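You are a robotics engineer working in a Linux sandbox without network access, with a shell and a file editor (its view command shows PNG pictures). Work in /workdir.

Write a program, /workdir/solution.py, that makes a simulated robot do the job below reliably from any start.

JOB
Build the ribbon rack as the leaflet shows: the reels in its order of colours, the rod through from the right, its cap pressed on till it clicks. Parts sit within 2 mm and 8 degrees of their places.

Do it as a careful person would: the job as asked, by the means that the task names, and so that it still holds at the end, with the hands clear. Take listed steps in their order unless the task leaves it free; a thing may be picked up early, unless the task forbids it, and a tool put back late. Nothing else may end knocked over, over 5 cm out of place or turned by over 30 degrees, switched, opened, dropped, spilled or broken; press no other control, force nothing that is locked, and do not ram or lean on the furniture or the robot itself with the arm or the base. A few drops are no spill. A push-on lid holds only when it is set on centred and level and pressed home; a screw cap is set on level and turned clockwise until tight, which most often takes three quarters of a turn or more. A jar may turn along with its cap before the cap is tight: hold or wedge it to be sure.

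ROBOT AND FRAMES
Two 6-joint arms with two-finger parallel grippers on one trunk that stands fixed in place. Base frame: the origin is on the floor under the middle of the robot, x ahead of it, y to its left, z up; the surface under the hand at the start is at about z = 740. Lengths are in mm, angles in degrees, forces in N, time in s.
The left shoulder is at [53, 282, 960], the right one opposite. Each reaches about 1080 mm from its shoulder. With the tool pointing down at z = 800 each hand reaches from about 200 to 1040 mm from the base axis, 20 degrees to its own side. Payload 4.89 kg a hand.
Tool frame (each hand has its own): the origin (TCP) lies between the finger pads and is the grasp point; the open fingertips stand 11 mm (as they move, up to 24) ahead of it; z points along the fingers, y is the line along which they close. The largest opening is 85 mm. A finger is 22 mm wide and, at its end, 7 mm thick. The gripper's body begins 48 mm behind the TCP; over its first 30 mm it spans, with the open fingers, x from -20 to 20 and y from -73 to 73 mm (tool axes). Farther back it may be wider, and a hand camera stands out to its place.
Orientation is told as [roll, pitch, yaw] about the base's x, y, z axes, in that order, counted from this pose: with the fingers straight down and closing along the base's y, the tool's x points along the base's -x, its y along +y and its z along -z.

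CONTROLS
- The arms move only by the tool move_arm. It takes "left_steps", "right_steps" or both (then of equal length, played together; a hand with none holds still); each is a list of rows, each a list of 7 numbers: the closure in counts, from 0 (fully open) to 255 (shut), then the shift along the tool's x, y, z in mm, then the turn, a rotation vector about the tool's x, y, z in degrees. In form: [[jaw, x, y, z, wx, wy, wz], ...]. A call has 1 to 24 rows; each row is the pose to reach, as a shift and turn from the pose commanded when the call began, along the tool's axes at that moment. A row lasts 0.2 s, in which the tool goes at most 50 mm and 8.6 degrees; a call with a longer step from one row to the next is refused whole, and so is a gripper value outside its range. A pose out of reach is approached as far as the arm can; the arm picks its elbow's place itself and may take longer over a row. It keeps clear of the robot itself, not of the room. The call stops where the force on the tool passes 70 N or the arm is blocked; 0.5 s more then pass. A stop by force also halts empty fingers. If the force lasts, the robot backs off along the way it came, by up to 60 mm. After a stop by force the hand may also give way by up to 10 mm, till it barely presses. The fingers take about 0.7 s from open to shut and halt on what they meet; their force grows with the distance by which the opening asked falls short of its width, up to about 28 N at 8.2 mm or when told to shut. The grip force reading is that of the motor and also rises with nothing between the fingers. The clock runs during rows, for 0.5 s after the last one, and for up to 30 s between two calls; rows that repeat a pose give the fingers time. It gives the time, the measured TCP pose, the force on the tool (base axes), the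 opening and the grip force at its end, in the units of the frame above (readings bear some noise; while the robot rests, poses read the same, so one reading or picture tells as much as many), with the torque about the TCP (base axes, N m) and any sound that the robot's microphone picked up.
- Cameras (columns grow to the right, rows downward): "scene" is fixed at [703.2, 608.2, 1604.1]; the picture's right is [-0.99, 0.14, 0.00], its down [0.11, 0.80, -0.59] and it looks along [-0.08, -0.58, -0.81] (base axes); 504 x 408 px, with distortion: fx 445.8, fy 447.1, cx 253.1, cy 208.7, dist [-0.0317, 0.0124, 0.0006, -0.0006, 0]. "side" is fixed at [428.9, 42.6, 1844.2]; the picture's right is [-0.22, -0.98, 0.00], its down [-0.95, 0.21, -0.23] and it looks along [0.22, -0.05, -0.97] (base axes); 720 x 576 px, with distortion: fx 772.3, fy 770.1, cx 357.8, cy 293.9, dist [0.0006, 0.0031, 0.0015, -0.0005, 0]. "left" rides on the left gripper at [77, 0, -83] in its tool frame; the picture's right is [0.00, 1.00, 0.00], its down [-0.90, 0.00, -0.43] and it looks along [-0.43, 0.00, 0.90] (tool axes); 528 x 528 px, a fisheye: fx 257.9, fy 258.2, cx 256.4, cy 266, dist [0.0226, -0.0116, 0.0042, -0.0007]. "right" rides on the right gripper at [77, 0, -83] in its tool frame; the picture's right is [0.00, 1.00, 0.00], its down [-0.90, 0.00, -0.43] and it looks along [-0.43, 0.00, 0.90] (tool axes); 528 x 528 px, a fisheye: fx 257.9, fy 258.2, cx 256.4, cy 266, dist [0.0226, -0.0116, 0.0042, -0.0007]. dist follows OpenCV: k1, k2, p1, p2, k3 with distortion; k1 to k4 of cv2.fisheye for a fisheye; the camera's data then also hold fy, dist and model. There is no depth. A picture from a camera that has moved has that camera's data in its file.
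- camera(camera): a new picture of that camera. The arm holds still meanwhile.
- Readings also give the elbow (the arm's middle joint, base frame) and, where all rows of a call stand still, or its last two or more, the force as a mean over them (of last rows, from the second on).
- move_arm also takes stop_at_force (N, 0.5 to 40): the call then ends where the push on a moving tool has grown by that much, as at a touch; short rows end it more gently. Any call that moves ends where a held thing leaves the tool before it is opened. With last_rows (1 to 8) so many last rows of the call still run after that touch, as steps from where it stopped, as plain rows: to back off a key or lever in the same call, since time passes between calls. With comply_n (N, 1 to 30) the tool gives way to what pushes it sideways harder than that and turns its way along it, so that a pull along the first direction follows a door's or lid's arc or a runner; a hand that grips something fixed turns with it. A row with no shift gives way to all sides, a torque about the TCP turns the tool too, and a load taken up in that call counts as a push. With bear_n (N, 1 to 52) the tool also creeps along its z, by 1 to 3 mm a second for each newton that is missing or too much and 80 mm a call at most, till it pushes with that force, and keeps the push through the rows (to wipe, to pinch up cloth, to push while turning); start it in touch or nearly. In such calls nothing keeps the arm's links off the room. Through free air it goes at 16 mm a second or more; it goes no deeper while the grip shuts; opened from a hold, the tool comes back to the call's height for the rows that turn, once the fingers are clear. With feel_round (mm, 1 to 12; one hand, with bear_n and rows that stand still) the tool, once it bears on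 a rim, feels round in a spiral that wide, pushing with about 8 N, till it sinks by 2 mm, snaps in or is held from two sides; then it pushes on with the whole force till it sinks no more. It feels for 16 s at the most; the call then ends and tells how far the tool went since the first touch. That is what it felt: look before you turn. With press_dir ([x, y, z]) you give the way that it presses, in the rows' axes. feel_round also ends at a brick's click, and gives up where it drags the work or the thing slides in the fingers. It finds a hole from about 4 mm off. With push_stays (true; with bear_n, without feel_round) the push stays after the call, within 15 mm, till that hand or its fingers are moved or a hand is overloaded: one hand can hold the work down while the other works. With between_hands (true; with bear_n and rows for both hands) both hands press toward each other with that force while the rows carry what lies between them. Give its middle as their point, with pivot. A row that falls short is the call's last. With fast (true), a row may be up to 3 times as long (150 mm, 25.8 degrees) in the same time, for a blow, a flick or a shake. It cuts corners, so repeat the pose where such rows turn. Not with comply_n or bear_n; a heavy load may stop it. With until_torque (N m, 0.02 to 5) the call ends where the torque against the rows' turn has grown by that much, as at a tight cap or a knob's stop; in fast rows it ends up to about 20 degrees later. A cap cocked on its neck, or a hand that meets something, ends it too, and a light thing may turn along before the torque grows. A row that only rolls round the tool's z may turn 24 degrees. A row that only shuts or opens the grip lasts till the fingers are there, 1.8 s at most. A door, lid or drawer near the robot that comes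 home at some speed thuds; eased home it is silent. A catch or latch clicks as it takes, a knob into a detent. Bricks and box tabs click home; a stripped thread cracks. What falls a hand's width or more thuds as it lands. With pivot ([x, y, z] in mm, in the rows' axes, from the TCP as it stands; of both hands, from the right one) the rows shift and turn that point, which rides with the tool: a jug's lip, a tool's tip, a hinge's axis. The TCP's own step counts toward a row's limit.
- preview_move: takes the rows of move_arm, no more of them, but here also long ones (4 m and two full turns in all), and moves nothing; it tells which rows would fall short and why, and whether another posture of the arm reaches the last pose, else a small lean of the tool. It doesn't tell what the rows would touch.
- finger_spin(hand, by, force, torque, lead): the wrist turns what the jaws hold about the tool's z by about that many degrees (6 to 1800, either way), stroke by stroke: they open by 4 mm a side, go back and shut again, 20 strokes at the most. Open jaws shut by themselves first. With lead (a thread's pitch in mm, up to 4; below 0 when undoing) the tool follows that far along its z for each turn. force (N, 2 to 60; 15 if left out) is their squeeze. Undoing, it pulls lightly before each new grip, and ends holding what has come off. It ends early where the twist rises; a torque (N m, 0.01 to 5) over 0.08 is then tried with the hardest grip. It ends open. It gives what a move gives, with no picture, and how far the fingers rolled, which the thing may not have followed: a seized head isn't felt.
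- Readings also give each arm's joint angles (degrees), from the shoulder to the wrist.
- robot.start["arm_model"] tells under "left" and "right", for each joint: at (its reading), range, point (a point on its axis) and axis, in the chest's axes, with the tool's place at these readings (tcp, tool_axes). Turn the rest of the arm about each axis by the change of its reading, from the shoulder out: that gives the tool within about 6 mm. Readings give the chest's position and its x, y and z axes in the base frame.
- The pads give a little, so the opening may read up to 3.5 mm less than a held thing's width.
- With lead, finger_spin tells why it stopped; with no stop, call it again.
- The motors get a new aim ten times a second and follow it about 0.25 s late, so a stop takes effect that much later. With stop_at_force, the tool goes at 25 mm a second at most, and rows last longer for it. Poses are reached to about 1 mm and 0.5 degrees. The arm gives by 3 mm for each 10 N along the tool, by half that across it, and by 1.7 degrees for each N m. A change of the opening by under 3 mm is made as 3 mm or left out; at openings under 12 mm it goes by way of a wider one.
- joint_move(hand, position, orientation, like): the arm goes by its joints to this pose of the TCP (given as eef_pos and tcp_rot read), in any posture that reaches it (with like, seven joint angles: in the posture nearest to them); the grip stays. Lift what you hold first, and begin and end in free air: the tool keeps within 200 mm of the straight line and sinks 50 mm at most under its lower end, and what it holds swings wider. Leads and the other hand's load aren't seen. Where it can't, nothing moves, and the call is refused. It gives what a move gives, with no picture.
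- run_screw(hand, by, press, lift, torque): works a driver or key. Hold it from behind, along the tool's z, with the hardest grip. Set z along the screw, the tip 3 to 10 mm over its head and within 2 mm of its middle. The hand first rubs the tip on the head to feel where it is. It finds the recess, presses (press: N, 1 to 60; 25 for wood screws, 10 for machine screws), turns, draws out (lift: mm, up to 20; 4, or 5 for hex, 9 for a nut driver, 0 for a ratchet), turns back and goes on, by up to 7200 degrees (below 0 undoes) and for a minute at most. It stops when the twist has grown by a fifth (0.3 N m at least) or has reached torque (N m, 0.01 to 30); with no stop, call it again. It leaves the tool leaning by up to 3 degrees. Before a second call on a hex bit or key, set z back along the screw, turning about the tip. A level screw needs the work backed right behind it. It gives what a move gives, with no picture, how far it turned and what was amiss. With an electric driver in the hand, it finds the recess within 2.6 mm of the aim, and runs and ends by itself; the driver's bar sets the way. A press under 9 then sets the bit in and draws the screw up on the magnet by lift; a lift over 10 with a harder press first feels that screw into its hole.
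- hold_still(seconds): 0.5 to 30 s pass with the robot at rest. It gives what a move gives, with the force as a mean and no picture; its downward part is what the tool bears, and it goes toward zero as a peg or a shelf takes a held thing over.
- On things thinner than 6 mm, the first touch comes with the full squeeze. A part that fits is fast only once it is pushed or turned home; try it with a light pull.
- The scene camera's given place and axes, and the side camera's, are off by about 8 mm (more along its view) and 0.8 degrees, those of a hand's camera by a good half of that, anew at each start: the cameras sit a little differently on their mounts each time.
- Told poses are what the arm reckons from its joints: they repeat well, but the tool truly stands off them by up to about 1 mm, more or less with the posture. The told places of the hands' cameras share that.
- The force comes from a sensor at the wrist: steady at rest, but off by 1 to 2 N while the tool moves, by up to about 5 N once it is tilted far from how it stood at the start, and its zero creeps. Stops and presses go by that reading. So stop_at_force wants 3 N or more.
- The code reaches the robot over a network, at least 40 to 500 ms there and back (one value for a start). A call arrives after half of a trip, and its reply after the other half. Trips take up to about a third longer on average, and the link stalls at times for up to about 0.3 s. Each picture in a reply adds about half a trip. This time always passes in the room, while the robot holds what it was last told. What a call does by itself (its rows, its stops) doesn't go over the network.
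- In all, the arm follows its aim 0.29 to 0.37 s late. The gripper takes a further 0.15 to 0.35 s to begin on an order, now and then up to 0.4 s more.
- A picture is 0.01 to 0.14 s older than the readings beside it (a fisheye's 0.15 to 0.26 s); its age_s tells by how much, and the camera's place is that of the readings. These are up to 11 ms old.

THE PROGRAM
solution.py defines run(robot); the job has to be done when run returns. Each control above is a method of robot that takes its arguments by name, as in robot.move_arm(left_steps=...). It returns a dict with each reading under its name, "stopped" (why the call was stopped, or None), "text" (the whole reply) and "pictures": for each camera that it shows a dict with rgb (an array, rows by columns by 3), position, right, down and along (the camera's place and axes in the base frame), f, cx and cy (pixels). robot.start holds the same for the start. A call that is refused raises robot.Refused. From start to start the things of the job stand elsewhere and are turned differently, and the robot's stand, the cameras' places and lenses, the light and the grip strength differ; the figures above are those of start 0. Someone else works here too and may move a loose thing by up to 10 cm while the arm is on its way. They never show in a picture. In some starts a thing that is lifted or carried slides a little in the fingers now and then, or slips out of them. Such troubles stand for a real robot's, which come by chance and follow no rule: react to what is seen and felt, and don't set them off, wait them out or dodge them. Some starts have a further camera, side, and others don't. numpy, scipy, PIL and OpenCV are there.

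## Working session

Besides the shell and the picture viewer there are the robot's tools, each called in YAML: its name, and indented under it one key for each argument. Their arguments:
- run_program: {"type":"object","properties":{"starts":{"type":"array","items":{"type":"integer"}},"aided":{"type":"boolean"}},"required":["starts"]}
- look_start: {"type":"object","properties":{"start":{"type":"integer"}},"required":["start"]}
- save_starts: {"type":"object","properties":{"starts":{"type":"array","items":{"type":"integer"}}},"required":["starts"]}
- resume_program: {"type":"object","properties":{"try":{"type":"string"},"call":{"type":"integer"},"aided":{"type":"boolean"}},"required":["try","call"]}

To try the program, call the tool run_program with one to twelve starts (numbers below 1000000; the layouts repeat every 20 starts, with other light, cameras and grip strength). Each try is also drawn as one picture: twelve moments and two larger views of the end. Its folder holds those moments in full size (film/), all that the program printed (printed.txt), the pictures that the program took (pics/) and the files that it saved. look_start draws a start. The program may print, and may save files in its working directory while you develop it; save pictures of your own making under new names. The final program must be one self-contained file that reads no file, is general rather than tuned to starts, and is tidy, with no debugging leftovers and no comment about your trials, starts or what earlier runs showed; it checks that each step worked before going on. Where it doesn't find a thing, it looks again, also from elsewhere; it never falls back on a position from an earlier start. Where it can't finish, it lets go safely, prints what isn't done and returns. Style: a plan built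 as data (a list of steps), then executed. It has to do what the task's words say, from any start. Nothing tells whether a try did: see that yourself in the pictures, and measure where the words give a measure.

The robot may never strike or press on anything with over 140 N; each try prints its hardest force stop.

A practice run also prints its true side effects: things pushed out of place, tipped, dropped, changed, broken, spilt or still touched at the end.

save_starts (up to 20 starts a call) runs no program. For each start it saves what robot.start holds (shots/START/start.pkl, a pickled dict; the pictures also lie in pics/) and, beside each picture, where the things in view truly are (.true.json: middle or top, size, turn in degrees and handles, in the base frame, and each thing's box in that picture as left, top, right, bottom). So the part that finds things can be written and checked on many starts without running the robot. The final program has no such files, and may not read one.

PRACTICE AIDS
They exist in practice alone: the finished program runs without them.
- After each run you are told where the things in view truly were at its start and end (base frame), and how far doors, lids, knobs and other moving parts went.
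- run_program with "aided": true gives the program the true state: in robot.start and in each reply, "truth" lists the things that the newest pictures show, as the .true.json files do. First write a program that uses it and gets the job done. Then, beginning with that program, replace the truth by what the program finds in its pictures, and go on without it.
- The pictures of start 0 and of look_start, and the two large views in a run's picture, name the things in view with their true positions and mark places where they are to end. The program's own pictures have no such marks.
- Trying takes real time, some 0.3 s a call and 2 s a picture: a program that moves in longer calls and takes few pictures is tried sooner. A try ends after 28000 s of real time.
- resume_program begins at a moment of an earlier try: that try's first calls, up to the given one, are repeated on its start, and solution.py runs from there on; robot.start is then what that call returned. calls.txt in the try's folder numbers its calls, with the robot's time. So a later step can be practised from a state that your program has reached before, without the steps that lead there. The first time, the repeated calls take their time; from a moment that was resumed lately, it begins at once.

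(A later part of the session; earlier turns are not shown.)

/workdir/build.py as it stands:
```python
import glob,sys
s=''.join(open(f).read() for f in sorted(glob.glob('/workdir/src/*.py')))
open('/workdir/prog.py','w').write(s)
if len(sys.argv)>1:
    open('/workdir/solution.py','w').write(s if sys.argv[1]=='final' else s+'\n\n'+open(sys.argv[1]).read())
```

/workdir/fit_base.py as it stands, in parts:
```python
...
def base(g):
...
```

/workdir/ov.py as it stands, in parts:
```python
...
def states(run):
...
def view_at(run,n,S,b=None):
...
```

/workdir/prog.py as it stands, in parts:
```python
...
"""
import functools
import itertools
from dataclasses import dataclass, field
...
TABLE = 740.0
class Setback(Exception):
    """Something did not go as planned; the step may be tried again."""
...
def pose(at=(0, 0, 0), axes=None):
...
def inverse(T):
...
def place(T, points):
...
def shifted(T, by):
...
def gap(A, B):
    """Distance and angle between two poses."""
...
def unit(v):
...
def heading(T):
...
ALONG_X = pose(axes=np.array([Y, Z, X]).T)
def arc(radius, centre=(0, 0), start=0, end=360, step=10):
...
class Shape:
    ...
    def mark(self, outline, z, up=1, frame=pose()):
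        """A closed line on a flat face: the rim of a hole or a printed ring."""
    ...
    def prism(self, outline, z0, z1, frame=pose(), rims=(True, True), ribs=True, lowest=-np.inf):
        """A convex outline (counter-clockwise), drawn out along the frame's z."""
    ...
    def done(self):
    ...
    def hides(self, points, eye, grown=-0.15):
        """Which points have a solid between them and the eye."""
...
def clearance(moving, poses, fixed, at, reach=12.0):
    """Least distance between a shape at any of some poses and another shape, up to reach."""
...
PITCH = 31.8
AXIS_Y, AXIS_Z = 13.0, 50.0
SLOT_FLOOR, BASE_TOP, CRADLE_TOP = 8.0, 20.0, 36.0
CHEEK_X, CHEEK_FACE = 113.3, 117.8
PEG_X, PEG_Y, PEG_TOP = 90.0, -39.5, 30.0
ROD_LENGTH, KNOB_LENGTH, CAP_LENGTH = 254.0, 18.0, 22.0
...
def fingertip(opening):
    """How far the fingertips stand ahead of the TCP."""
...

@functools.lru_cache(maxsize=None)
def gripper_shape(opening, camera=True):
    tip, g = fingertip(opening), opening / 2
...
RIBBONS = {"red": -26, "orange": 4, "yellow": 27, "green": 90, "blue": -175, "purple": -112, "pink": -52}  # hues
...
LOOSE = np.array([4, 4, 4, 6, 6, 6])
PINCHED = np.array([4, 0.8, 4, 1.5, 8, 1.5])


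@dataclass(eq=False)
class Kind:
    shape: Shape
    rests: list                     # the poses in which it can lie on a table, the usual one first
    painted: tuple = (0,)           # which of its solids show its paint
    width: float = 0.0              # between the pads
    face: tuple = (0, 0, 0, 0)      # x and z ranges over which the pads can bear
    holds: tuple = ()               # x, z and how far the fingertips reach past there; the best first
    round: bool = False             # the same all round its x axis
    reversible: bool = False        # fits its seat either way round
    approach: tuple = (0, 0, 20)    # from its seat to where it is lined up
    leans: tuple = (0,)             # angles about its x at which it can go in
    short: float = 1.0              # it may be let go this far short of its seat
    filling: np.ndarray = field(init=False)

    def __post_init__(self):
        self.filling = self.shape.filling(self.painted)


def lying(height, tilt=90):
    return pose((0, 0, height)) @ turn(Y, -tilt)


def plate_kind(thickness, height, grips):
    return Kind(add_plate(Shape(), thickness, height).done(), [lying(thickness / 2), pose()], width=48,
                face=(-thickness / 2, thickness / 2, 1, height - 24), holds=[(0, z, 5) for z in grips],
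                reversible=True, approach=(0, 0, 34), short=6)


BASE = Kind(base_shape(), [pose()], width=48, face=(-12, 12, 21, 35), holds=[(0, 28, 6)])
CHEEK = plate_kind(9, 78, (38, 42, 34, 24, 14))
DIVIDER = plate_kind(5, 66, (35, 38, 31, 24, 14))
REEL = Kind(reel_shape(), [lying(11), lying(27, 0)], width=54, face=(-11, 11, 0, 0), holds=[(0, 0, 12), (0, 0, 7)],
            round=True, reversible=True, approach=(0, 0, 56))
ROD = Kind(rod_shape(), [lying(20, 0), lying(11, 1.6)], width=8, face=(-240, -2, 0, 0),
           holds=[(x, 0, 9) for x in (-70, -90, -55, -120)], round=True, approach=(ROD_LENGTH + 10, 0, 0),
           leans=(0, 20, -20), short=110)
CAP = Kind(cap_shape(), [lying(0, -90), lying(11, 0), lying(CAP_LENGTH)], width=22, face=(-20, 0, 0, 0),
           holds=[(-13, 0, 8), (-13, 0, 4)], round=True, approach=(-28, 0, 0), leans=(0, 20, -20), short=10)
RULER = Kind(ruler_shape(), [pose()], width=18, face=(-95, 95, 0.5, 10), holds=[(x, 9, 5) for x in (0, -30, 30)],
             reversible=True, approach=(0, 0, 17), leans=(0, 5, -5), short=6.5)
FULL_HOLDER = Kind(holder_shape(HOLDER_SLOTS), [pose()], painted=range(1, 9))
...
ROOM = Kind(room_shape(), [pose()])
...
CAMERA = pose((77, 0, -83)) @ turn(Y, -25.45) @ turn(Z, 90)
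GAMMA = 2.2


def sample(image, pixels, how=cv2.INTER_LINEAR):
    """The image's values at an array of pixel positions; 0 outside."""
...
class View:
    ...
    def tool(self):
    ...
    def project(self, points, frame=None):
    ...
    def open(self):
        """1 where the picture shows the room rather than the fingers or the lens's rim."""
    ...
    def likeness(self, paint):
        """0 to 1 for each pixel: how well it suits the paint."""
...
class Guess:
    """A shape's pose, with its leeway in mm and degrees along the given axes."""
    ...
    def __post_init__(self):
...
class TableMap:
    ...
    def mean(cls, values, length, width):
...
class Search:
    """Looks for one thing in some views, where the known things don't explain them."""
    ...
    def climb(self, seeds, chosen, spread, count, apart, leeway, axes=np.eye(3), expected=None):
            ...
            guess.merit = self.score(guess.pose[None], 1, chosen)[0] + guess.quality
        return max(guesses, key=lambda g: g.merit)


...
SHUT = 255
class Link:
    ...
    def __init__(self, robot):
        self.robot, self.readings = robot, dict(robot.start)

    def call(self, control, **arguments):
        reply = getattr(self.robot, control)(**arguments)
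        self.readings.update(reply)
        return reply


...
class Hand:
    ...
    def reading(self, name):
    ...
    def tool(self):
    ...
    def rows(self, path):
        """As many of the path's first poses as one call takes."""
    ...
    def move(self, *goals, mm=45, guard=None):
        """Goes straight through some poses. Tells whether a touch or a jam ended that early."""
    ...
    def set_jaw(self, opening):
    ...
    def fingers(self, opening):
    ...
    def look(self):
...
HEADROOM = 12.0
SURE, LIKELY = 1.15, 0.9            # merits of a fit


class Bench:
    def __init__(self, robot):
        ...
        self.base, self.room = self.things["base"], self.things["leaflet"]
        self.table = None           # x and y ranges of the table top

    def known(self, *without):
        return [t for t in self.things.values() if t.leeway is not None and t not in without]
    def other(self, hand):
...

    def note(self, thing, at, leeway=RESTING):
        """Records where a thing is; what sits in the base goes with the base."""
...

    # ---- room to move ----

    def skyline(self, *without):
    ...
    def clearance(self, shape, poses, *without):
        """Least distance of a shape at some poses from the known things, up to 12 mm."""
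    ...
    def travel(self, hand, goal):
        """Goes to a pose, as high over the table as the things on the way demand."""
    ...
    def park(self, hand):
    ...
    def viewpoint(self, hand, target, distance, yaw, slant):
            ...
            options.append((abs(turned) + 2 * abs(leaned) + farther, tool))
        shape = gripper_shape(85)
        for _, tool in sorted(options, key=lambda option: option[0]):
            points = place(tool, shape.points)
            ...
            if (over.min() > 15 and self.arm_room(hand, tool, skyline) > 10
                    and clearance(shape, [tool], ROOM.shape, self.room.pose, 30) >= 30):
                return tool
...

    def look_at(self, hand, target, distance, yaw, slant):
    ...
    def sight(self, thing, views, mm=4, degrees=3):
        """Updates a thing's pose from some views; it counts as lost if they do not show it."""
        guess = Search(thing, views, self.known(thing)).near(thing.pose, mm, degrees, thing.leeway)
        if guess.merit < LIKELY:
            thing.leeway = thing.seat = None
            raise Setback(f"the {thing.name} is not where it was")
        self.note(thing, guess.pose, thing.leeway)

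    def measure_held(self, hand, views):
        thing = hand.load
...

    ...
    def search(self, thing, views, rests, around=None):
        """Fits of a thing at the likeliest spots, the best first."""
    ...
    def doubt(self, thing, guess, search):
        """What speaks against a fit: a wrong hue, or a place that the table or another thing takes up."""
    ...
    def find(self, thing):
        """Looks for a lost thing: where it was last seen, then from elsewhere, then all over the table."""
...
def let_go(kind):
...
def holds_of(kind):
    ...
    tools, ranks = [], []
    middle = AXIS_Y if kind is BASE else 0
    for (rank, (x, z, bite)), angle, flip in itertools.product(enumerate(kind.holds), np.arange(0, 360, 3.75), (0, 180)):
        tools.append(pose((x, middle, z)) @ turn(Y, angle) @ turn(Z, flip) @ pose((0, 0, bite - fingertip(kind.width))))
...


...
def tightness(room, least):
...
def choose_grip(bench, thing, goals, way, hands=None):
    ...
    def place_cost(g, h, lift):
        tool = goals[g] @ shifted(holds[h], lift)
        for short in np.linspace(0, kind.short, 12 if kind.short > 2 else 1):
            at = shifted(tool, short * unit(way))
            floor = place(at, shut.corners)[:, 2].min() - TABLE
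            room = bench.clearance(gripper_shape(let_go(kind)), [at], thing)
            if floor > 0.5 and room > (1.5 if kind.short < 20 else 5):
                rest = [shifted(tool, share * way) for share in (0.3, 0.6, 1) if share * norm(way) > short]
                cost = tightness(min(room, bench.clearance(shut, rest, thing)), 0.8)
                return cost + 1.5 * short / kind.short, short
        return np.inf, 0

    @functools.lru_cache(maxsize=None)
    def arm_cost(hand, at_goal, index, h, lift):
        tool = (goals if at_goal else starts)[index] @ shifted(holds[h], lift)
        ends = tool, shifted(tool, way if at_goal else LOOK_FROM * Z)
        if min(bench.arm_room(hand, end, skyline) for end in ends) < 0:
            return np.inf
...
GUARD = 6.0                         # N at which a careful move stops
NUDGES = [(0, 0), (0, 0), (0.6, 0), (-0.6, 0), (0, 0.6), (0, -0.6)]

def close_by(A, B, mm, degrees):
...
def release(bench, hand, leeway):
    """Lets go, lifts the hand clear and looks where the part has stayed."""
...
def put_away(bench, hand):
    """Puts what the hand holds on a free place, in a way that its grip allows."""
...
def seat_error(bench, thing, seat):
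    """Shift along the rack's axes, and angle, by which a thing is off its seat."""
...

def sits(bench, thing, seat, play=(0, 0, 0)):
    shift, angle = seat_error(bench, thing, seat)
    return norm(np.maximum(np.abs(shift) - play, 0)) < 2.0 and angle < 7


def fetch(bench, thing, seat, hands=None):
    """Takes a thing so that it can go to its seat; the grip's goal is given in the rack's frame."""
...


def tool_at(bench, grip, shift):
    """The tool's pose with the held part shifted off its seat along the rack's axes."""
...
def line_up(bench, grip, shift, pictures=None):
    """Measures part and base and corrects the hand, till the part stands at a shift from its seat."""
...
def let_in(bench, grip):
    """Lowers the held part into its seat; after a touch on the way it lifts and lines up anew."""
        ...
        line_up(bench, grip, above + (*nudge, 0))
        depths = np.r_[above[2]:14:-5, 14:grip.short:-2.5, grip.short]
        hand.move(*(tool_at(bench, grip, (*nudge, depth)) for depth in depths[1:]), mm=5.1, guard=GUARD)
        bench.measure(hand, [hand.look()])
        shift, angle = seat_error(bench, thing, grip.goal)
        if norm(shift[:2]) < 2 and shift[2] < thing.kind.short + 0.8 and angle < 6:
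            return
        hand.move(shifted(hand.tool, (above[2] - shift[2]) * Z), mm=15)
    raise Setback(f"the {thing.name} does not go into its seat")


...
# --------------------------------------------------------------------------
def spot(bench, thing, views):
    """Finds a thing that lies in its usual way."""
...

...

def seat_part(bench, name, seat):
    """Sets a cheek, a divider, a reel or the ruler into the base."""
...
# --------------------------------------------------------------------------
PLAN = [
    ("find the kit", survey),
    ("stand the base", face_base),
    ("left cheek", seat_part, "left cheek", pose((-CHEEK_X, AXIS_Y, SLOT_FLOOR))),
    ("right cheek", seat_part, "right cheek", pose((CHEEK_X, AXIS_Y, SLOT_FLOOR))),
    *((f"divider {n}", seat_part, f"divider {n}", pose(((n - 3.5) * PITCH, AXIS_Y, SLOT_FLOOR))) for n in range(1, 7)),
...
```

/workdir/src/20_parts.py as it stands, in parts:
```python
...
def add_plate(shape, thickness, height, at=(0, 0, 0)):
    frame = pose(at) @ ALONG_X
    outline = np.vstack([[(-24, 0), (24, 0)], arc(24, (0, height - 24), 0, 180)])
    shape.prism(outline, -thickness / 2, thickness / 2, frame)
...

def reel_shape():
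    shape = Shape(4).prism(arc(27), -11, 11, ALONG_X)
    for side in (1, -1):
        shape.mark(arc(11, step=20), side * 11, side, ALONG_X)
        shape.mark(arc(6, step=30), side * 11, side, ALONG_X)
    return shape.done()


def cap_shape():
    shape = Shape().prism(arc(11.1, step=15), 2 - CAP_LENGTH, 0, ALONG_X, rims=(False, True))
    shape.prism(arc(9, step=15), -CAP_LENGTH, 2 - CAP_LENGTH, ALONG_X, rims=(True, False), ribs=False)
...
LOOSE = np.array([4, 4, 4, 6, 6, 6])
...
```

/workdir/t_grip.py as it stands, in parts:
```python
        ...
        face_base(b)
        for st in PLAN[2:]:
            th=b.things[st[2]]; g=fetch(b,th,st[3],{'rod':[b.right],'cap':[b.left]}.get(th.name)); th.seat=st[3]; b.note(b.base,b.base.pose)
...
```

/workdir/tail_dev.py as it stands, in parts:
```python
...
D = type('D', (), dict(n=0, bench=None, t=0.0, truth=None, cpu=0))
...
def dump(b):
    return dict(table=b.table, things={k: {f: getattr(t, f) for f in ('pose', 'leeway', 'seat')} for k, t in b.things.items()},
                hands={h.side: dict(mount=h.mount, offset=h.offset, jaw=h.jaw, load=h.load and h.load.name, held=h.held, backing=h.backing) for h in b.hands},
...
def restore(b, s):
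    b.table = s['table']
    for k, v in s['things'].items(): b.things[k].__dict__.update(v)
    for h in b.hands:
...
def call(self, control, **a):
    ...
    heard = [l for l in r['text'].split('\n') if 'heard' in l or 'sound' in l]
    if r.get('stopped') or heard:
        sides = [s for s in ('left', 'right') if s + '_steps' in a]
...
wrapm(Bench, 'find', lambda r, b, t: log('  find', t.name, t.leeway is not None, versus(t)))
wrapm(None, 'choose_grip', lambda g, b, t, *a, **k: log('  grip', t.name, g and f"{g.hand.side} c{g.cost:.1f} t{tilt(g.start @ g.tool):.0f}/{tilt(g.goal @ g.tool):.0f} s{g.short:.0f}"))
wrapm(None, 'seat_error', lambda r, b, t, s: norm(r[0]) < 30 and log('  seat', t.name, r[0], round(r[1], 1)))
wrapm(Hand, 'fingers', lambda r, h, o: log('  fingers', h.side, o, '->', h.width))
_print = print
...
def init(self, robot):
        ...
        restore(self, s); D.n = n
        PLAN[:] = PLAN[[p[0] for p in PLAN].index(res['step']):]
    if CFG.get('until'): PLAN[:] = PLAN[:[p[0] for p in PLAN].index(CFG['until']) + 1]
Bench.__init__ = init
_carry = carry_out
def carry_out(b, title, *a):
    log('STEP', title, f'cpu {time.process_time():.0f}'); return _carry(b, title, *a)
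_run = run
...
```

```bash
cd /workdir && export OMP_NUM_THREADS=1 OPENBLAS_NUM_THREADS=1 && python3 - <<'E'
p='src/20_parts.py'; s=open(p).read()
a=s.index("def reel_shape"); b=s.index("def cap_shape")
s=s[:a]+'''def reel_shape():
    shape = Shape(4).prism(arc(25.6), -9.8, 9.8, ALONG_X)
    for side in (1, -1):
        shape.prism(arc(27), *sorted((9.8 * side, 11 * side)), ALONG_X, rims=(side < 0, side > 0), ribs=False)
        shape.mark(arc(11, step=20), side * 11, side, ALONG_X)
        shape.mark(arc(6, step=30), side * 11, side, ALONG_X)
    return shape.done()


'''+s[b:]
s=s.replace("outline = np.vstack([[(-24, 0), (24, 0)], arc(24, (0, height - 24), 0, 180)])","outline = np.vstack([[(-24.07, 0), (24.07, 0)], arc(24.07, (0, height - 24), 0, 180)])")
open(p,'w').write(s)
E
python3 build.py; cat > t_neg.py <<'E'
from ov import *
def colour(search,g,paint):
    v=search.views[0]; pts=place(g.pose,search.kind.filling); hid=np.zeros(len(pts),bool)
    for sh,T in search.others: hid|=sh.hides(place(inverse(T),pts),place(inverse(T),v.eye),0.2)
    px=v.project(pts); ok=~hid&(sample(v.open,px)>0.9)
    return ok.mean(),(sample(v.likeness(paint),px)[ok].mean() if ok.any() else 0),(sample(v.likeness('table'),px)[ok].mean() if ok.any() else 0)
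for run in sys.argv[1:]:
    S=states(run); cams=[int(l.split()[0]) for l in open(f'runs/{run}/calls.txt') if 'camera' in l]
    seats={p[2]:p[3] for p in PLAN[2:17]}; rows=[]
    first=[S[n] for n in sorted(S) if S[n]['things']['cap']['pose'] is not None][0]
    for n in cams:
        if n not in S or S[n]['things']['cap']['pose'] is None or n>200: continue
        b,v=view_at(run,n,S); 
        for k,seat in seats.items():
            t=b.things[k]
            for at,kind in ((b.base.pose@seat,'seat'),(first['things'][k]['pose'],'home')):
                if t.leeway is None or norm(v.hand.tool[:2,3]-at[:2,3])>45: continue
                d=gap(at,t.pose)[0]
                if 4<d<60: continue
                se=Search(t,[v],b.known(t)); g=se.near(at,4,3,LOOSE)
                rows.append((d<4,kind,k,n,g.merit,g.quality,g.support,*colour(se,g,t.paint),gap(g.pose,at)[0]))
    for pos in (True,False):
        R=sorted([r for r in rows if r[0]==pos],key=lambda r:r[5]*(1 if pos else -1))
        print(run,pos,len(R))
        for r in R[:12]: print('  ',*r[1:4],'m%.2f q%.2f n%d vis%.2f paint%.2f table%.2f d%.1f'%r[4:])
        print('  mean',np.mean([r[4:] for r in R],0),'min',np.min([r[4:] for r in R],0),'max',np.max([r[4:] for r in R],0))
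E
python3 t_neg.py 008_start60 > o1 & python3 t_neg.py 008_start63 > o2; wait; cat o1 o2
```

```text
008_start60 True 74
   seat divider 4 165 m0.69 q0.48 n12 vis0.11 paint1.00 table0.00 d13.7
   seat divider 4 155 m0.74 q0.52 n15 vis0.16 paint1.00 table0.00 d15.1
   seat right cheek 179 m0.63 q0.54 n13 vis0.10 paint0.26 table0.17 d6.9
   seat right cheek 181 m0.74 q0.60 n12 vis0.02 paint0.95 table0.00 d7.9
   seat divider 2 112 m1.00 q0.73 n44 vis0.71 paint0.72 table0.00 d0.9
   seat divider 6 184 m0.95 q0.75 n30 vis0.44 paint0.76 table0.00 d5.7
   seat divider 4 160 m1.00 q0.77 n20 vis0.13 paint1.00 table0.00 d17.3
   seat divider 2 102 m1.01 q0.79 n31 vis0.49 paint0.71 table0.00 d4.5
   seat divider 5 152 m1.13 q0.80 n47 vis0.71 paint0.99 table0.00 d0.4
   seat divider 3 115 m1.04 q0.82 n32 vis0.49 paint0.81 table0.00 d0.4
   seat divider 5 168 m1.01 q0.83 n34 vis0.64 paint0.95 table0.00 d4.9
   home divider 4 120 m1.41 q0.84 n59 vis0.79 paint0.94 table0.00 d1.7
  mean [ 1.29  0.88 52.51  0.65  0.82  0.    2.07] min [ 0.63  0.48 12.    0.02  0.23  0.    0.24] max [ 2.05  1.   88.    1.    1.    0.17 17.34]
008_start60 False 110
   seat divider 3 41 m0.77 q0.65 n22 vis0.61 paint0.41 table0.00 d7.3
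   seat blue reel 128 m0.58 q0.64 n14 vis0.43 paint0.04 table0.03 d10.6
   seat blue reel 163 m0.62 q0.61 n20 vis0.04 paint0.00 table0.00 d4.3
   seat pink reel 184 m0.49 q0.55 n11 vis0.04 paint0.00 table0.00 d14.4
   seat divider 6 79 m0.70 q0.51 n35 vis0.64 paint0.77 table0.00 d6.6
   seat red reel 89 m0.40 q0.50 n12 vis0.10 paint0.00 table0.00 d2.5
   seat divider 3 105 m0.70 q0.50 n19 vis0.39 paint0.79 table0.00 d16.8
   seat divider 6 141 m0.75 q0.50 n11 vis0.08 paint0.55 table0.00 d14.9
   seat purple reel 150 m0.46 q0.49 n34 vis0.99 paint0.00 table0.00 d8.9
   seat divider 5 131 m0.62 q0.47 n29 vis0.61 paint0.84 table0.00 d5.2
   seat yellow reel 118 m0.55 q0.46 n16 vis0.27 paint0.06 table0.00 d16.6
   seat orange reel 89 m0.64 q0.45 n14 vis0.12 paint1.00 table0.00 d9.1
  mean [ 0.41  0.33 16.15  0.42  0.29  0.   10.81] min [0.14 0.   0.   0.   0.   0.   1.18] max [ 0.77  0.65 35.    0.99  1.    0.07 18.82]
008_start63 True 60
   seat right cheek 198 m0.69 q0.55 n11 vis0.02 paint1.00 table0.00 d12.2
   seat divider 2 124 m0.87 q0.72 n28 vis0.44 paint0.68 table0.00 d1.7
   seat divider 1 91 m0.79 q0.76 n22 vis0.33 paint0.75 table0.00 d7.7
   home left cheek 57 m1.35 q0.80 n63 vis0.83 paint0.97 table0.03 d1.6
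   seat divider 5 188 m1.01 q0.81 n29 vis0.41 paint0.60 table0.00 d5.1
   seat divider 1 124 m1.02 q0.82 n49 vis0.64 paint0.51 table0.00 d0.5
   seat divider 4 185 m1.03 q0.82 n49 vis0.71 paint0.52 table0.00 d0.5
   seat divider 3 160 m1.10 q0.83 n35 vis0.46 paint0.72 table0.00 d6.1
   seat divider 3 178 m1.03 q0.84 n51 vis0.71 paint0.71 table0.00 d1.2
   seat divider 4 178 m1.11 q0.84 n51 vis0.72 paint0.54 table0.00 d0.9
   seat divider 1 121 m1.13 q0.85 n52 vis0.71 paint0.51 table0.00 d1.8
   seat divider 1 139 m1.10 q0.85 n52 vis0.70 paint0.57 table0.00 d0.9
  mean [ 1.27  0.89 55.53  0.69  0.78  0.    1.47] min [ 0.69  0.55 11.    0.02  0.46  0.    0.14] max [ 1.74  0.97 78.    0.83  1.    0.03 12.16]
008_start63 False 106
   seat divider 4 41 m0.91 q0.71 n32 vis0.69 paint0.94 table0.00 d4.2
   seat divider 3 41 m0.88 q0.65 n30 vis0.67 paint0.93 table0.00 d5.0
   seat yellow reel 41 m0.51 q0.53 n37 vis1.00 paint0.00 table0.00 d9.1
   seat blue reel 41 m0.50 q0.52 n37 vis0.96 paint0.00 table0.00 d9.4
   seat green reel 41 m0.47 q0.52 n33 vis1.00 paint0.00 table0.00 d2.7
   seat divider 5 175 m0.67 q0.51 n22 vis0.43 paint0.76 table0.00 d21.0
   seat orange reel 147 m0.69 q0.50 n12 vis0.48 paint1.00 table0.00 d5.3
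   seat green reel 160 m0.44 q0.50 n10 vis0.40 paint0.00 table0.00 d12.1
   seat pink reel 198 m0.46 q0.50 n10 vis0.00 paint0.00 table0.00 d17.6
   seat divider 3 150 m0.67 q0.46 n26 vis0.50 paint0.61 table0.00 d11.1
   seat red reel 91 m0.33 q0.46 n12 vis0.13 paint0.00 table0.00 d0.4
   seat orange reel 109 m0.70 q0.46 n16 vis0.42 paint1.00 table0.00 d10.7
  mean [ 0.41  0.32 15.44  0.41  0.28  0.    9.93] min [0.08 0.   0.   0.   0.   0.   0.45] max [ 0.91  0.71 37.    1.    1.    0.1  21.05]
```

```bash
cd /workdir && export OMP_NUM_THREADS=1 OPENBLAS_NUM_THREADS=1 && cat > ed.py <<'E'
def sub(p,*pairs):
    p='/workdir/src/'+[f for f in __import__('os').listdir('/workdir/src') if f.startswith(p)][0]; s=open(p).read()
    for a,b in zip(pairs[::2],pairs[1::2]):
        if isinstance(a,tuple):
            i=s.index(a[0]); j=s.index(a[1],i+1) if a[1] else len(s); s=s[:i]+b+s[j:]
        else:
            assert s.count(a)==1,(s.count(a),a); s=s.replace(a,b)
    open(p,'w').write(s)
E
python3 - <<'E'
from ed import sub
sub('00',"import functools\n","import collections\nimport functools\n")
sub('20',
"PINCHED = np.array([4, 0.8, 4, 1.5, 8, 1.5])\n","PINCHED = np.array([4, 0.8, 4, 1.5, 8, 1.5])\nSEATED = np.array([2, 0.4, 0.4, 0.6, 0.8, 0.8])\n",
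"    reversible: bool = False  ","    flips: tuple = (0, 180)         # turns of the tool about its own axis with which it may be held\n    reversible: bool = False  ",
"reversible=True, approach=(0, 0, 34), short=6)","reversible=True, approach=(0, 0, 44), short=6)",
"reversible=True, approach=(0, 0, 56))","reversible=True, approach=(0, 0, 72), short=3)",
"holds=[(x, 0, 9) for x in (-70, -90, -55, -120)], round=True, approach=(ROD_LENGTH + 10, 0, 0),\n           leans=(0, 20, -20), short=110)",
"holds=[(x, 0, 10) for x in (-58, -72, -90)], round=True, approach=(ROD_LENGTH + 12, 0, 0),\n           flips=(0,), leans=(0, 20, -20), short=121)",
"reversible=True, approach=(0, 0, 17), leans","reversible=True, approach=(0, 0, 22), leans",
)
sub('30',
"        return max(guesses, key=lambda g: g.merit)\n",
"        return max(guesses, key=lambda g: g.merit - (0 if expected is None else gap(g.pose, expected)[0] / 60))\n",
"""    def __post_init__(self):
        if self.pivot is None:
            self.pivot = place(self.pose, self.shape.middle)
""","""    def __post_init__(self):
        if self.pivot is None:
            self.pivot = place(self.pose, self.shape.middle)

    @property
    def likely(self):
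        return self.merit > LIKELY or (self.quality > 0.68 and self.support > 60)
""",
"GAMMA = 2.2\n","GAMMA = 2.2\nSURE, LIKELY = 1.15, 0.9            # merits of a fit\n")
sub('40',
"""        self.robot, self.readings = robot, dict(robot.start)
""","""        self.robot, self.readings = robot, dict(robot.start)
        self.clicks = 0
""",
"""        self.readings.update(reply)
""","""        self.readings.update(reply)
        self.clicks += "click" in reply["text"].partition("heard")[2]
""")
sub('50',
"SURE, LIKELY = 1.15, 0.9            # merits of a fit\n","",
"        self.table = None           # x and y ranges of the table top\n","        self.table = None           # x and y ranges of the table top\n        self.done = set()           # titles of the steps that are done\n",
"    # ---- room to move ----\n",'''    def lose(self, thing):
        thing.leeway = thing.seat = None
        self.done.discard(thing.name)

    # ---- room to move ----
''',
"""        shape = gripper_shape(85)
        for _, tool""","""        shape, other = gripper_shape(85), self.other(hand)
        bulky = [(ROOM.shape, self.room.pose)] + [(other.shape, other.tool)] * other.busy
        for _, tool""",
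"and clearance(shape, [tool], ROOM.shape, self.room.pose, 30) >= 30):","and all(clearance(shape, [tool], *obstacle, 30) >= 30 for obstacle in bulky)):",
"""        if guess.merit < LIKELY:
            thing.leeway = thing.seat = None
""","""        if not guess.likely:
            self.lose(thing)
""",
"""        if guess.merit < LIKELY:
            raise Setback(f"the {thing.name} does not show""","""        if not guess.likely:
            raise Setback(f"the {thing.name} does not show""",
"    def measure_held(self",'''    def shows_at(self, thing, views, seat):
        """Tells whether the views show a thing at a place in the rack, and if so notes it there."""
        guess = Guess(thing.shape, self.base.pose @ seat, SEATED, self.base.pose[:3, :3])
        fit(views, [guess], [(t.shape, t.pose) for t in self.known(thing)], (4, 3, 2, 1.5))
        if guess.quality > 0.55:
            self.note(thing, guess.pose, LOOSE)
        return guess.quality > 0.55

    def measure_held(self''',
)
sub('60',
"np.arange(0, 360, 3.75), (0, 180)):","angles, kind.flips):",
"    middle = AXIS_Y if kind is BASE else 0\n","    middle, angles = AXIS_Y if kind is BASE else 0, np.arange(0, 360, 3.75)\n",
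("        tool = goals[g] @ shifted(holds[h], lift)\n        for short in","    @functools.lru_cache(maxsize=None)\n    def arm_cost"),
'''        tool = goals[g] @ shifted(holds[h], lift)

        def room_to_let_go(short):
            at = shifted(tool, short * unit(way))
            room = bench.clearance(gripper_shape(let_go(kind)), [at], thing)
            fits = place(at, shut.corners)[:, 2].min() > TABLE + 0.5 and room > (1.5 if kind.short < 20 else 5)
            return room * fits

        if not room_to_let_go(kind.short):
            return np.inf, 0
        short = next(short for short in np.linspace(0, kind.short, 12) if room_to_let_go(short))
        rest = [shifted(tool, share * way) for share in (0.3, 0.6, 1) if share * norm(way) > short]
        room = min(room_to_let_go(short), bench.clearance(shut, rest, thing))
        return tightness(room, 0.8) + 1.5 * short / kind.short, short

''')
sub('70',
"NUDGES = [(0, 0), (0, 0), (0.6, 0), (-0.6, 0), (0, 0.6), (0, -0.6)]",
"NUDGES = 0.6 * np.array([(0, 0), (0, 0), (1, 0), (-1, 0), (0, 1), (0, -1), (1, 1), (-1, -1), (1, -1), (-1, 1)])",
("def sits(","def fetch("),'''def sits(bench, thing, seat, play=(0, 0, 0)):
    shift, angle = seat_error(bench, thing, seat)
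    return norm(np.maximum(np.abs(shift) - play, 0)) < 1.8 and angle < 7


''',
("        depths = np.r_[above[2]","    raise Setback(f\"the {thing.name} does not go into"),
'''        depths = np.r_[above[2]:14:-5, 14:grip.short:-2.5, grip.short]
        hand.move(*(tool_at(bench, grip, (*nudge, depth)) for depth in depths[1:]), mm=5.1, guard=GUARD)
        left = seat_error(bench, thing, grip.goal)[0][2]
        if left < thing.kind.short + 1:
            return
        hand.move(shifted(hand.tool, (above[2] - left) * Z), mm=15)
''')
sub('80',
("def seat_part(",None),'''def rack_views(bench, hand, x):
    """Pictures of the rack about a place along it, from the front and from above."""
    target, ahead = place(bench.base.pose, (x, AXIS_Y, AXIS_Z)), heading(bench.base.pose) + 90
    inward = 1 if hand is bench.right else -1
    views = [bench.look_at(hand, target, 215, ahead + inward * yaw, slant) for yaw, slant in ((25, 50), (0, 8))]
    bench.sight(bench.base, views, 2, 1)
    return views


def check_seat(bench, thing, seat, views, play=(0, 0, 0)):
    """Makes sure that a thing is in its seat, with more pictures where the given ones leave a doubt."""
    if not (views and bench.shows_at(thing, views, seat) and sits(bench, thing, seat, play)):
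        views = rack_views(bench, bench.right if seat[0, 3] > 0 else bench.left, seat[0, 3])
        if not bench.shows_at(thing, views, seat):
            bench.lose(thing)
    if thing.leeway is None or not sits(bench, thing, seat, play):
        thing.seat = None
        bench.done.discard(thing.name)
        raise Setback(f"the {thing.name} does not sit in its place")
    thing.seat = inverse(bench.base.pose) @ thing.pose


def seat_part(bench, thing, seat):
    """Sets a cheek, a divider, a reel or the ruler into the base."""
    views = []
    if not sits(bench, thing, seat):
        grip = fetch(bench, thing, seat)
        let_in(bench, grip)
        thing.pose = bench.base.pose @ seat
        views = [release(bench, grip.hand, LOOSE)]
        bench.sight(bench.base, views, 2, 1)
    check_seat(bench, thing, seat, views)


def inspect(bench):
    """Looks the whole rack over; the step of a part that is amiss comes due again."""
    views = rack_views(bench, bench.left, -70) + rack_views(bench, bench.right, 70)
    for step in PLAN:
        if step.seat is not None and step.title in bench.done:
            check_seat(bench, bench.things[step.title], step.seat, views)


def rack_x(bench, at):
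    return (inverse(bench.base.pose) @ at)[0, 3]


def watch_rod(bench, hand):
    """Pictures of the rod's way in, by the hand that holds it and by the other one."""
    mouth = place(bench.base.pose, (CHEEK_FACE + 30, AXIS_Y, AXIS_Z))
    ahead, watcher = heading(bench.base.pose) + 90, bench.other(hand)
    views = [bench.look_at(watcher, mouth, 220, ahead + yaw, slant) for yaw, slant in ((-40, 20), (-15, 62))]
    return views + [hand.look()]


def feed_rod(bench, grip):
    """Leads the held rod through the holes as far as the fingers can go."""
    hand, rod = grip.hand, grip.hand.load
    stages = [ROD_LENGTH - 20, (ROD_LENGTH + grip.short) / 2, grip.short]
    for nudge in NUDGES:
        out = min(ROD.approach[0], rack_x(bench, rod.pose) - CHEEK_FACE + 8)
        line_up(bench, grip, (out, *nudge), lambda: watch_rod(bench, hand))
        bench.park(bench.other(hand))
        for stage in [stage for stage in stages if stage < out]:
            before = bench.base.pose
            stopped = hand.move(tool_at(bench, grip, (stage, *nudge)), mm=5, guard=4)
            bench.sight(bench.base, [hand.look()], 3, 1)
            if stopped or not close_by(before, bench.base.pose, 3, 1):
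                break
        else:
            return
    raise Setback("the rod does not pass the holes")


def pusher(bench, hand, x):
    """The shut fingers, pointing down, with their side at x on the rod's axis and the camera over the rack."""
    outward = 1 if hand is bench.right else -1
    axes = np.diag([-outward, outward, -1.0])
    return bench.base.pose @ pose((x + 11 * outward, AXIS_Y, AXIS_Z + fingertip(0) - 11), axes)


def push_knob(bench):
    """The right hand's shut fingers push the rod's knob up to the cheek, and stay behind it."""
    hand, rod = bench.right, bench.things["rod"]
    hand.set_jaw(0)
    knob = rack_x(bench, rod.pose)
    bench.travel(hand, pusher(bench, hand, knob + KNOB_LENGTH + 12))
    for attempt in range(5):
        views = [hand.look()]
        bench.sight(bench.base, views, 3, 1)
        knob = min(knob, rack_x(bench, hand.tool) - 11 - KNOB_LENGTH)
        if not bench.shows_at(rod, views, pose((max(knob, CHEEK_FACE), AXIS_Y, ROD_Z))):
            bench.lose(rod)
            raise Setback("the rod's knob is not where it was")
        knob = rack_x(bench, rod.pose)
        if attempt and knob < CHEEK_FACE + 1:
            return
        hand.move(pusher(bench, hand, CHEEK_FACE + KNOB_LENGTH + 0.2), mm=4, guard=GUARD)
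    raise Setback("the rod does not go home")


def thread_rod(bench, rod, seat):
    """Leads the rod in from the right and pushes it home."""
    if not sits(bench, rod, seat, (ROD.short + 10, 1, 1)):
        grip = fetch(bench, rod, seat, [bench.right])
        outside = tool_at(bench, grip, ROD.approach)
        if not sits(bench, rod, seat, (ROD_LENGTH, 15, 25)):
            bench.travel(grip.hand, outside)
        try:
            feed_rod(bench, grip)
        except Setback:
            if grip.hand.load:
                grip.hand.move(outside, mm=5, guard=GUARD)
            raise
        release(bench, grip.hand, LOOSE)
    push_knob(bench)
    rod.seat = inverse(bench.base.pose) @ rod.pose
    bench.right.move(shifted(bench.right.tool, 10 * bench.base.pose[:3, 0]))


def start_cap(bench, cap, seat):
    """Takes the cap and slips it over the rod's tip, with the other hand behind the knob."""
    grip = fetch(bench, cap, seat, [bench.left])
    bench.travel(grip.hand, tool_at(bench, grip, CAP.approach))
    push_knob(bench)
    bench.right.backing = True
    for nudge in 2 * NUDGES:
        line_up(bench, grip, np.add(CAP.approach, (0, *nudge)))
        grip.hand.move(tool_at(bench, grip, (-grip.short, *nudge)), mm=2.5, guard=GUARD)
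        if seat_error(bench, cap, grip.goal)[0][0] > -CAP.short:
            return release(bench, grip.hand, LOOSE)
        grip.hand.move(tool_at(bench, grip, (CAP.approach[0], *nudge)), mm=5)
    raise Setback("the cap does not go over the rod")


def squeeze(bench, clicks):
    """Both hands' shut fingers close in on cap and knob till the cap clicks, then draw back."""
    link, axis = bench.left.link, bench.base.pose[:3, 0]

    def advance(mm):
        link.call("move_arm", **{f"{hand.side}_steps": [[SHUT, mm, 0, 0, 0, 0, 0]] * 2 for hand in bench.hands})
        return np.subtract(bench.right.reading("force"), bench.left.reading("force")) @ axis / 2

    unloaded, gone = advance(-2), 0
    while link.clicks == clicks and gone < 22:
        gone += 0.8
        if abs(advance(0.8) - unloaded) > HARDEST_PRESS:
            break
    advance(-gone - 5)


def press_cap(bench, cap, seat):
    """Sets the cap on the rod's left end and presses it on till it clicks."""
    link, hand = bench.left.link, bench.left
    clicks = link.clicks
    if sits(bench, cap, seat, (CAP.short + 3, 1, 1)):
        push_knob(bench)
        bench.right.backing = True
    else:
        start_cap(bench, cap, seat)
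    hand.set_jaw(0)
    bench.travel(hand, pusher(bench, hand, rack_x(bench, cap.pose) - CAP_LENGTH - 10))
    hand.move(pusher(bench, hand, -CHEEK_FACE - CAP_LENGTH), mm=2.5, guard=3)
    squeeze(bench, clicks)
    bench.right.backing = False
    views = [hand.look() for hand in bench.hands]
    bench.sight(bench.base, views, 3, 1)
    check_seat(bench, cap, seat, views)


''')
sub('80',"def spot(bench","HARDEST_PRESS = 52.0                # N on the cap\n\n\ndef spot(bench")
sub('20',"AXIS_Y, AXIS_Z = 13.0, 50.0\n","AXIS_Y, AXIS_Z, ROD_Z = 13.0, 50.0, 49.4\n")
sub('90',("PLAN = [",None),'''@dataclass
class Step:
    title: str                      # for a part, its name
    action: callable
    seat: np.ndarray = None         # the part's place in the rack


PLAN = [
    Step("finding the kit", survey),
    Step("standing the base", face_base),
    Step("left cheek", seat_part, pose((-CHEEK_X, AXIS_Y, SLOT_FLOOR))),
    Step("right cheek", seat_part, pose((CHEEK_X, AXIS_Y, SLOT_FLOOR))),
    *(Step(f"divider {n}", seat_part, pose(((n - 3.5) * PITCH, AXIS_Y, SLOT_FLOOR))) for n in range(1, 7)),
    *(Step(f"{colour} reel", seat_part, pose(((n - 3) * PITCH, AXIS_Y, AXIS_Z))) for n, colour in enumerate(RIBBONS)),
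    Step("the check before the rod", inspect),
    Step("rod", thread_rod, pose((CHEEK_FACE, AXIS_Y, ROD_Z))),
    Step("cap", press_cap, pose((-CHEEK_FACE - 0.5, AXIS_Y, ROD_Z))),
    Step("ruler", seat_part, pose((0, PEG_Y, BASE_TOP))),
    Step("the last check", inspect),
]
ATTEMPTS = 8


def recover(bench):
    """After a setback: lifts the hands, finds what is lost and empties the fingers."""
    for hand in bench.hands:
        hand.backing = False
        hand.move(shifted(hand.tool, max(0, TABLE + 140 - hand.tool[2, 3]) * Z), mm=25)
    if PLAN[0].title in bench.done:
        for thing in bench.things.values():
            if thing.leeway is None:
                bench.find(thing)
    for hand in bench.hands:
        if hand.load:
            put_away(bench, hand)


def carry_out(bench, step):
    if step.seat is None:
        step.action(bench)
    else:
        step.action(bench, bench.things[step.title], step.seat)
    bench.done.add(step.title)


def run(robot):
    bench, setbacks, troubled = Bench(robot), collections.Counter(), False
    while due := [step for step in PLAN if step.title not in bench.done]:
        if setbacks[due[0].title] == ATTEMPTS:
            break
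        try:
            if troubled:
                recover(bench)
            carry_out(bench, due[0])
            troubled = False
        except Setback as setback:
            print(f"{due[0].title}: {setback}")
            setbacks[due[0].title] += 1
            troubled = True
    for hand in bench.hands:
        hand.backing = False
        bench.park(hand)
    print("not done: " + ", ".join(step.title for step in due) if due else "the rack is built")
''')
s=open('tail_dev.py').read()
s=s.replace("return dict(table=b.table,","return dict(table=b.table, done=set(b.done),")
s=s.replace("    b.table = s['table']\n","    b.table = s['table']; b.done = s.get('done', set())\n")
s=s.replace("        PLAN[:] = PLAN[[p[0] for p in PLAN].index(res['step']):]\n","        if 'step' in res: self.done = {p.title for p in PLAN[:[p.title for p in PLAN].index(res['step'])]}\n")
s=s.replace("[p[0] for p in PLAN]","[p.title for p in PLAN]")
s=s.replace("""def carry_out(b, title, *a):
    log('STEP', title, f'cpu {time.process_time():.0f}'); return _carry(b, title, *a)""","""def carry_out(b, step):
    log('STEP', step.title, f'cpu {time.process_time():.0f}'); return _carry(b, step)
_fit = fit
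def fit(views, guesses, *a, **k):
    _fit(views, guesses, *a, **k); D.fit = guesses[0]
wrapm(Bench, 'shows_at', lambda r, b, t, v, s: log('  shows', t.name, r, f'q{D.fit.quality:.2f} n{D.fit.support}', (inverse(b.base.pose) @ D.fit.pose)[:3, 3] - s[:3, 3], versus(t)))""")
s=s.replace("wrapm(None, 'seat_error', lambda r, b, t, s: norm(r[0]) < 30 and log('  seat', t.name, r[0], round(r[1], 1)))\n","")
s=s.replace("    if r.get('stopped') or heard:","    if r.get('stopped') or heard or ('left_steps' in a and 'right_steps' in a):")
open('tail_dev.py','w').write(s)
s=open('t_grip.py').read()
s=s.replace("for st in PLAN[2:]:","for st in [p for p in PLAN if p.seat is not None]:").replace("st[2]","st.title").replace("st[3]","st.seat")
s=s.replace('s{g.short:.0f}"','s{g.short:.0f} cam{(g.goal@g.tool)[:3,0].round(1)}"')
open('t_grip.py','w').write(s)
E
python3 build.py && python3 t_grip.py 40 45 | tr '|' '\n' | grep -E "rod|cap|rul|red|pin|lef|rig"
```

```text
 lef:l c0.9 t0/0 s0 cam[0.1 1.  0. ] 
 rig:l c2.1 t4/4 s0 cam[ 0.1  1.  -0.1] 
 red:r c5.8 t49/41 s0 cam[0.1 0.7 0.7] 
 pin:r c5.7 t45/45 s0 cam[-0.1 -0.7 -0.7] 
 rod:r c1.9 t0/0 s88 cam[ 0.1  1.  -0. ] 
 cap:l c6.5 t49/41 s0 cam[-0.1 -0.7  0.7] 
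 rul:r c2.4 t0/5 s5 cam[-0.1 -1.  -0. ](3s) 16
 lef:l c0.9 t0/0 s0 cam[-0. -1.  0.] 
 rig:l c1.6 t4/4 s0 cam[-0.  -1.   0.1] 
 red:r c6.3 t49/41 s0 cam[0.  0.8 0.7] 
 pin:r c5.6 t45/45 s0 cam[0.  0.7 0.7] 
 rod:r c2.7 t8/7 s88 cam[0.  1.  0.1](2s) 
 cap:l c6.5 t56/34 s0 cam[-0.  -0.8  0.6] 
 rul:l c2.5 t0/5 s5 cam[0. 1. 0.](3s) 15
```

```bash
cd /workdir; echo '{"resume":{"try":"008_start60","call":187,"step":"red reel"}}' > cfg.json; python3 build.py tail_dev.py; python3 -c "import prog"; sed -n 186,189p runs/008_start60/calls.txt
```

```text
186 426.4 s move_arm
187 426.8 s camera
188 433.9 s move_arm
189 435.3 s move_arm
```

resume_program:
  try: "008_start60"
  call: 187
  aided: true

```text
start 60: the program ran to its end; ended at 1531 s after 277 calls; force stops 0; side effects: none; picture: runs/009_start60/film.png
truly, at the start (base frame, mm): rack base middle [714.0, -28.0, 758.0], turned -94.0 degrees; end cheek middle [757.0, 316.0, 784.0], turned -77.0 degrees; divider middle [658.0, 340.0, 778.0], turned -77.0 degrees; divider middle [669.0, 295.0, 778.0], turned -77.0 degrees; divider middle [690.0, 206.0, 778.0], turned -77.0 degrees; divider middle [746.0, 361.0, 778.0], turned -77.0 degrees; divider middle [767.0, 271.0, 778.0], turned -77.0 degrees; divider middle [778.0, 226.0, 778.0], turned -77.0 degrees; end cheek middle [680.0, 250.0, 784.0], turned -77.0 degrees; ribbon reel middle [622.0, -296.0, 751.0], turned 94.0 degrees; ribbon reel middle [822.0, -187.0, 751.0], turned 90.0 degrees; ribbon reel middle [708.0, -308.0, 751.0], turned 156.0 degrees; ribbon reel middle [722.0, -221.0, 751.0], turned -170.0 degrees; ribbon reel middle [883.0, -482.0, 751.0], turned -123.0 degrees; ribbon reel middle [916.0, -274.0, 751.0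], turned 147.0 degrees; ribbon reel middle [683.0, -431.0, 751.0], turned 67.0 degrees
truly, at the end (base frame, mm): rack base middle [714.0, -28.0, 758.0], turned -94.0 degrees; end cheek middle [719.0, -142.0, 787.0], turned -94.0 degrees; divider middle [723.0, -76.0, 781.0], turned -94.0 degrees; divider middle [726.0, -45.0, 781.0], turned -94.0 degrees; divider middle [733.0, 50.0, 781.0], turned -94.0 degrees; divider middle [721.0, -110.0, 781.0], turned -94.0 degrees; divider middle [728.0, -13.0, 781.0], turned -94.0 degrees; divider middle [731.0, 19.0, 781.0], turned -94.0 degrees; end cheek middle [735.0, 84.0, 787.0], turned -95.0 degrees; ribbon reel middle [734.0, 66.0, 790.0], turned -4.0 degrees; ribbon reel middle [732.0, 34.0, 790.0], turned -4.0 degrees; ribbon reel middle [729.0, 3.0, 790.0], turned 176.0 degrees; ribbon reel middle [727.0, -28.0, 790.0], turned -4.0 degrees; ribbon reel middle [725.0, -60.0, 789.0], turned 176.0 degrees; ribbon reel middle [722.0, -93.0, 790.0], turned 176.0 degrees; ribbon reel middle [683.0, -431.0, 751.0], turned 67.0 degrees
purple reel: the base is not where it was
purple reel: the base is nowhere to be seen
purple reel: the base is nowhere to be seen
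purple reel: the base is nowhere to be seen
purple reel: the base is nowhere to be seen
purple reel: the base is nowhere to be seen
purple reel: the base is nowhere to be seen
purple reel: the base is nowhere to be seen
not done: purple reel, pink reel, the check before the rod, rod, cap, ruler, the last check
```

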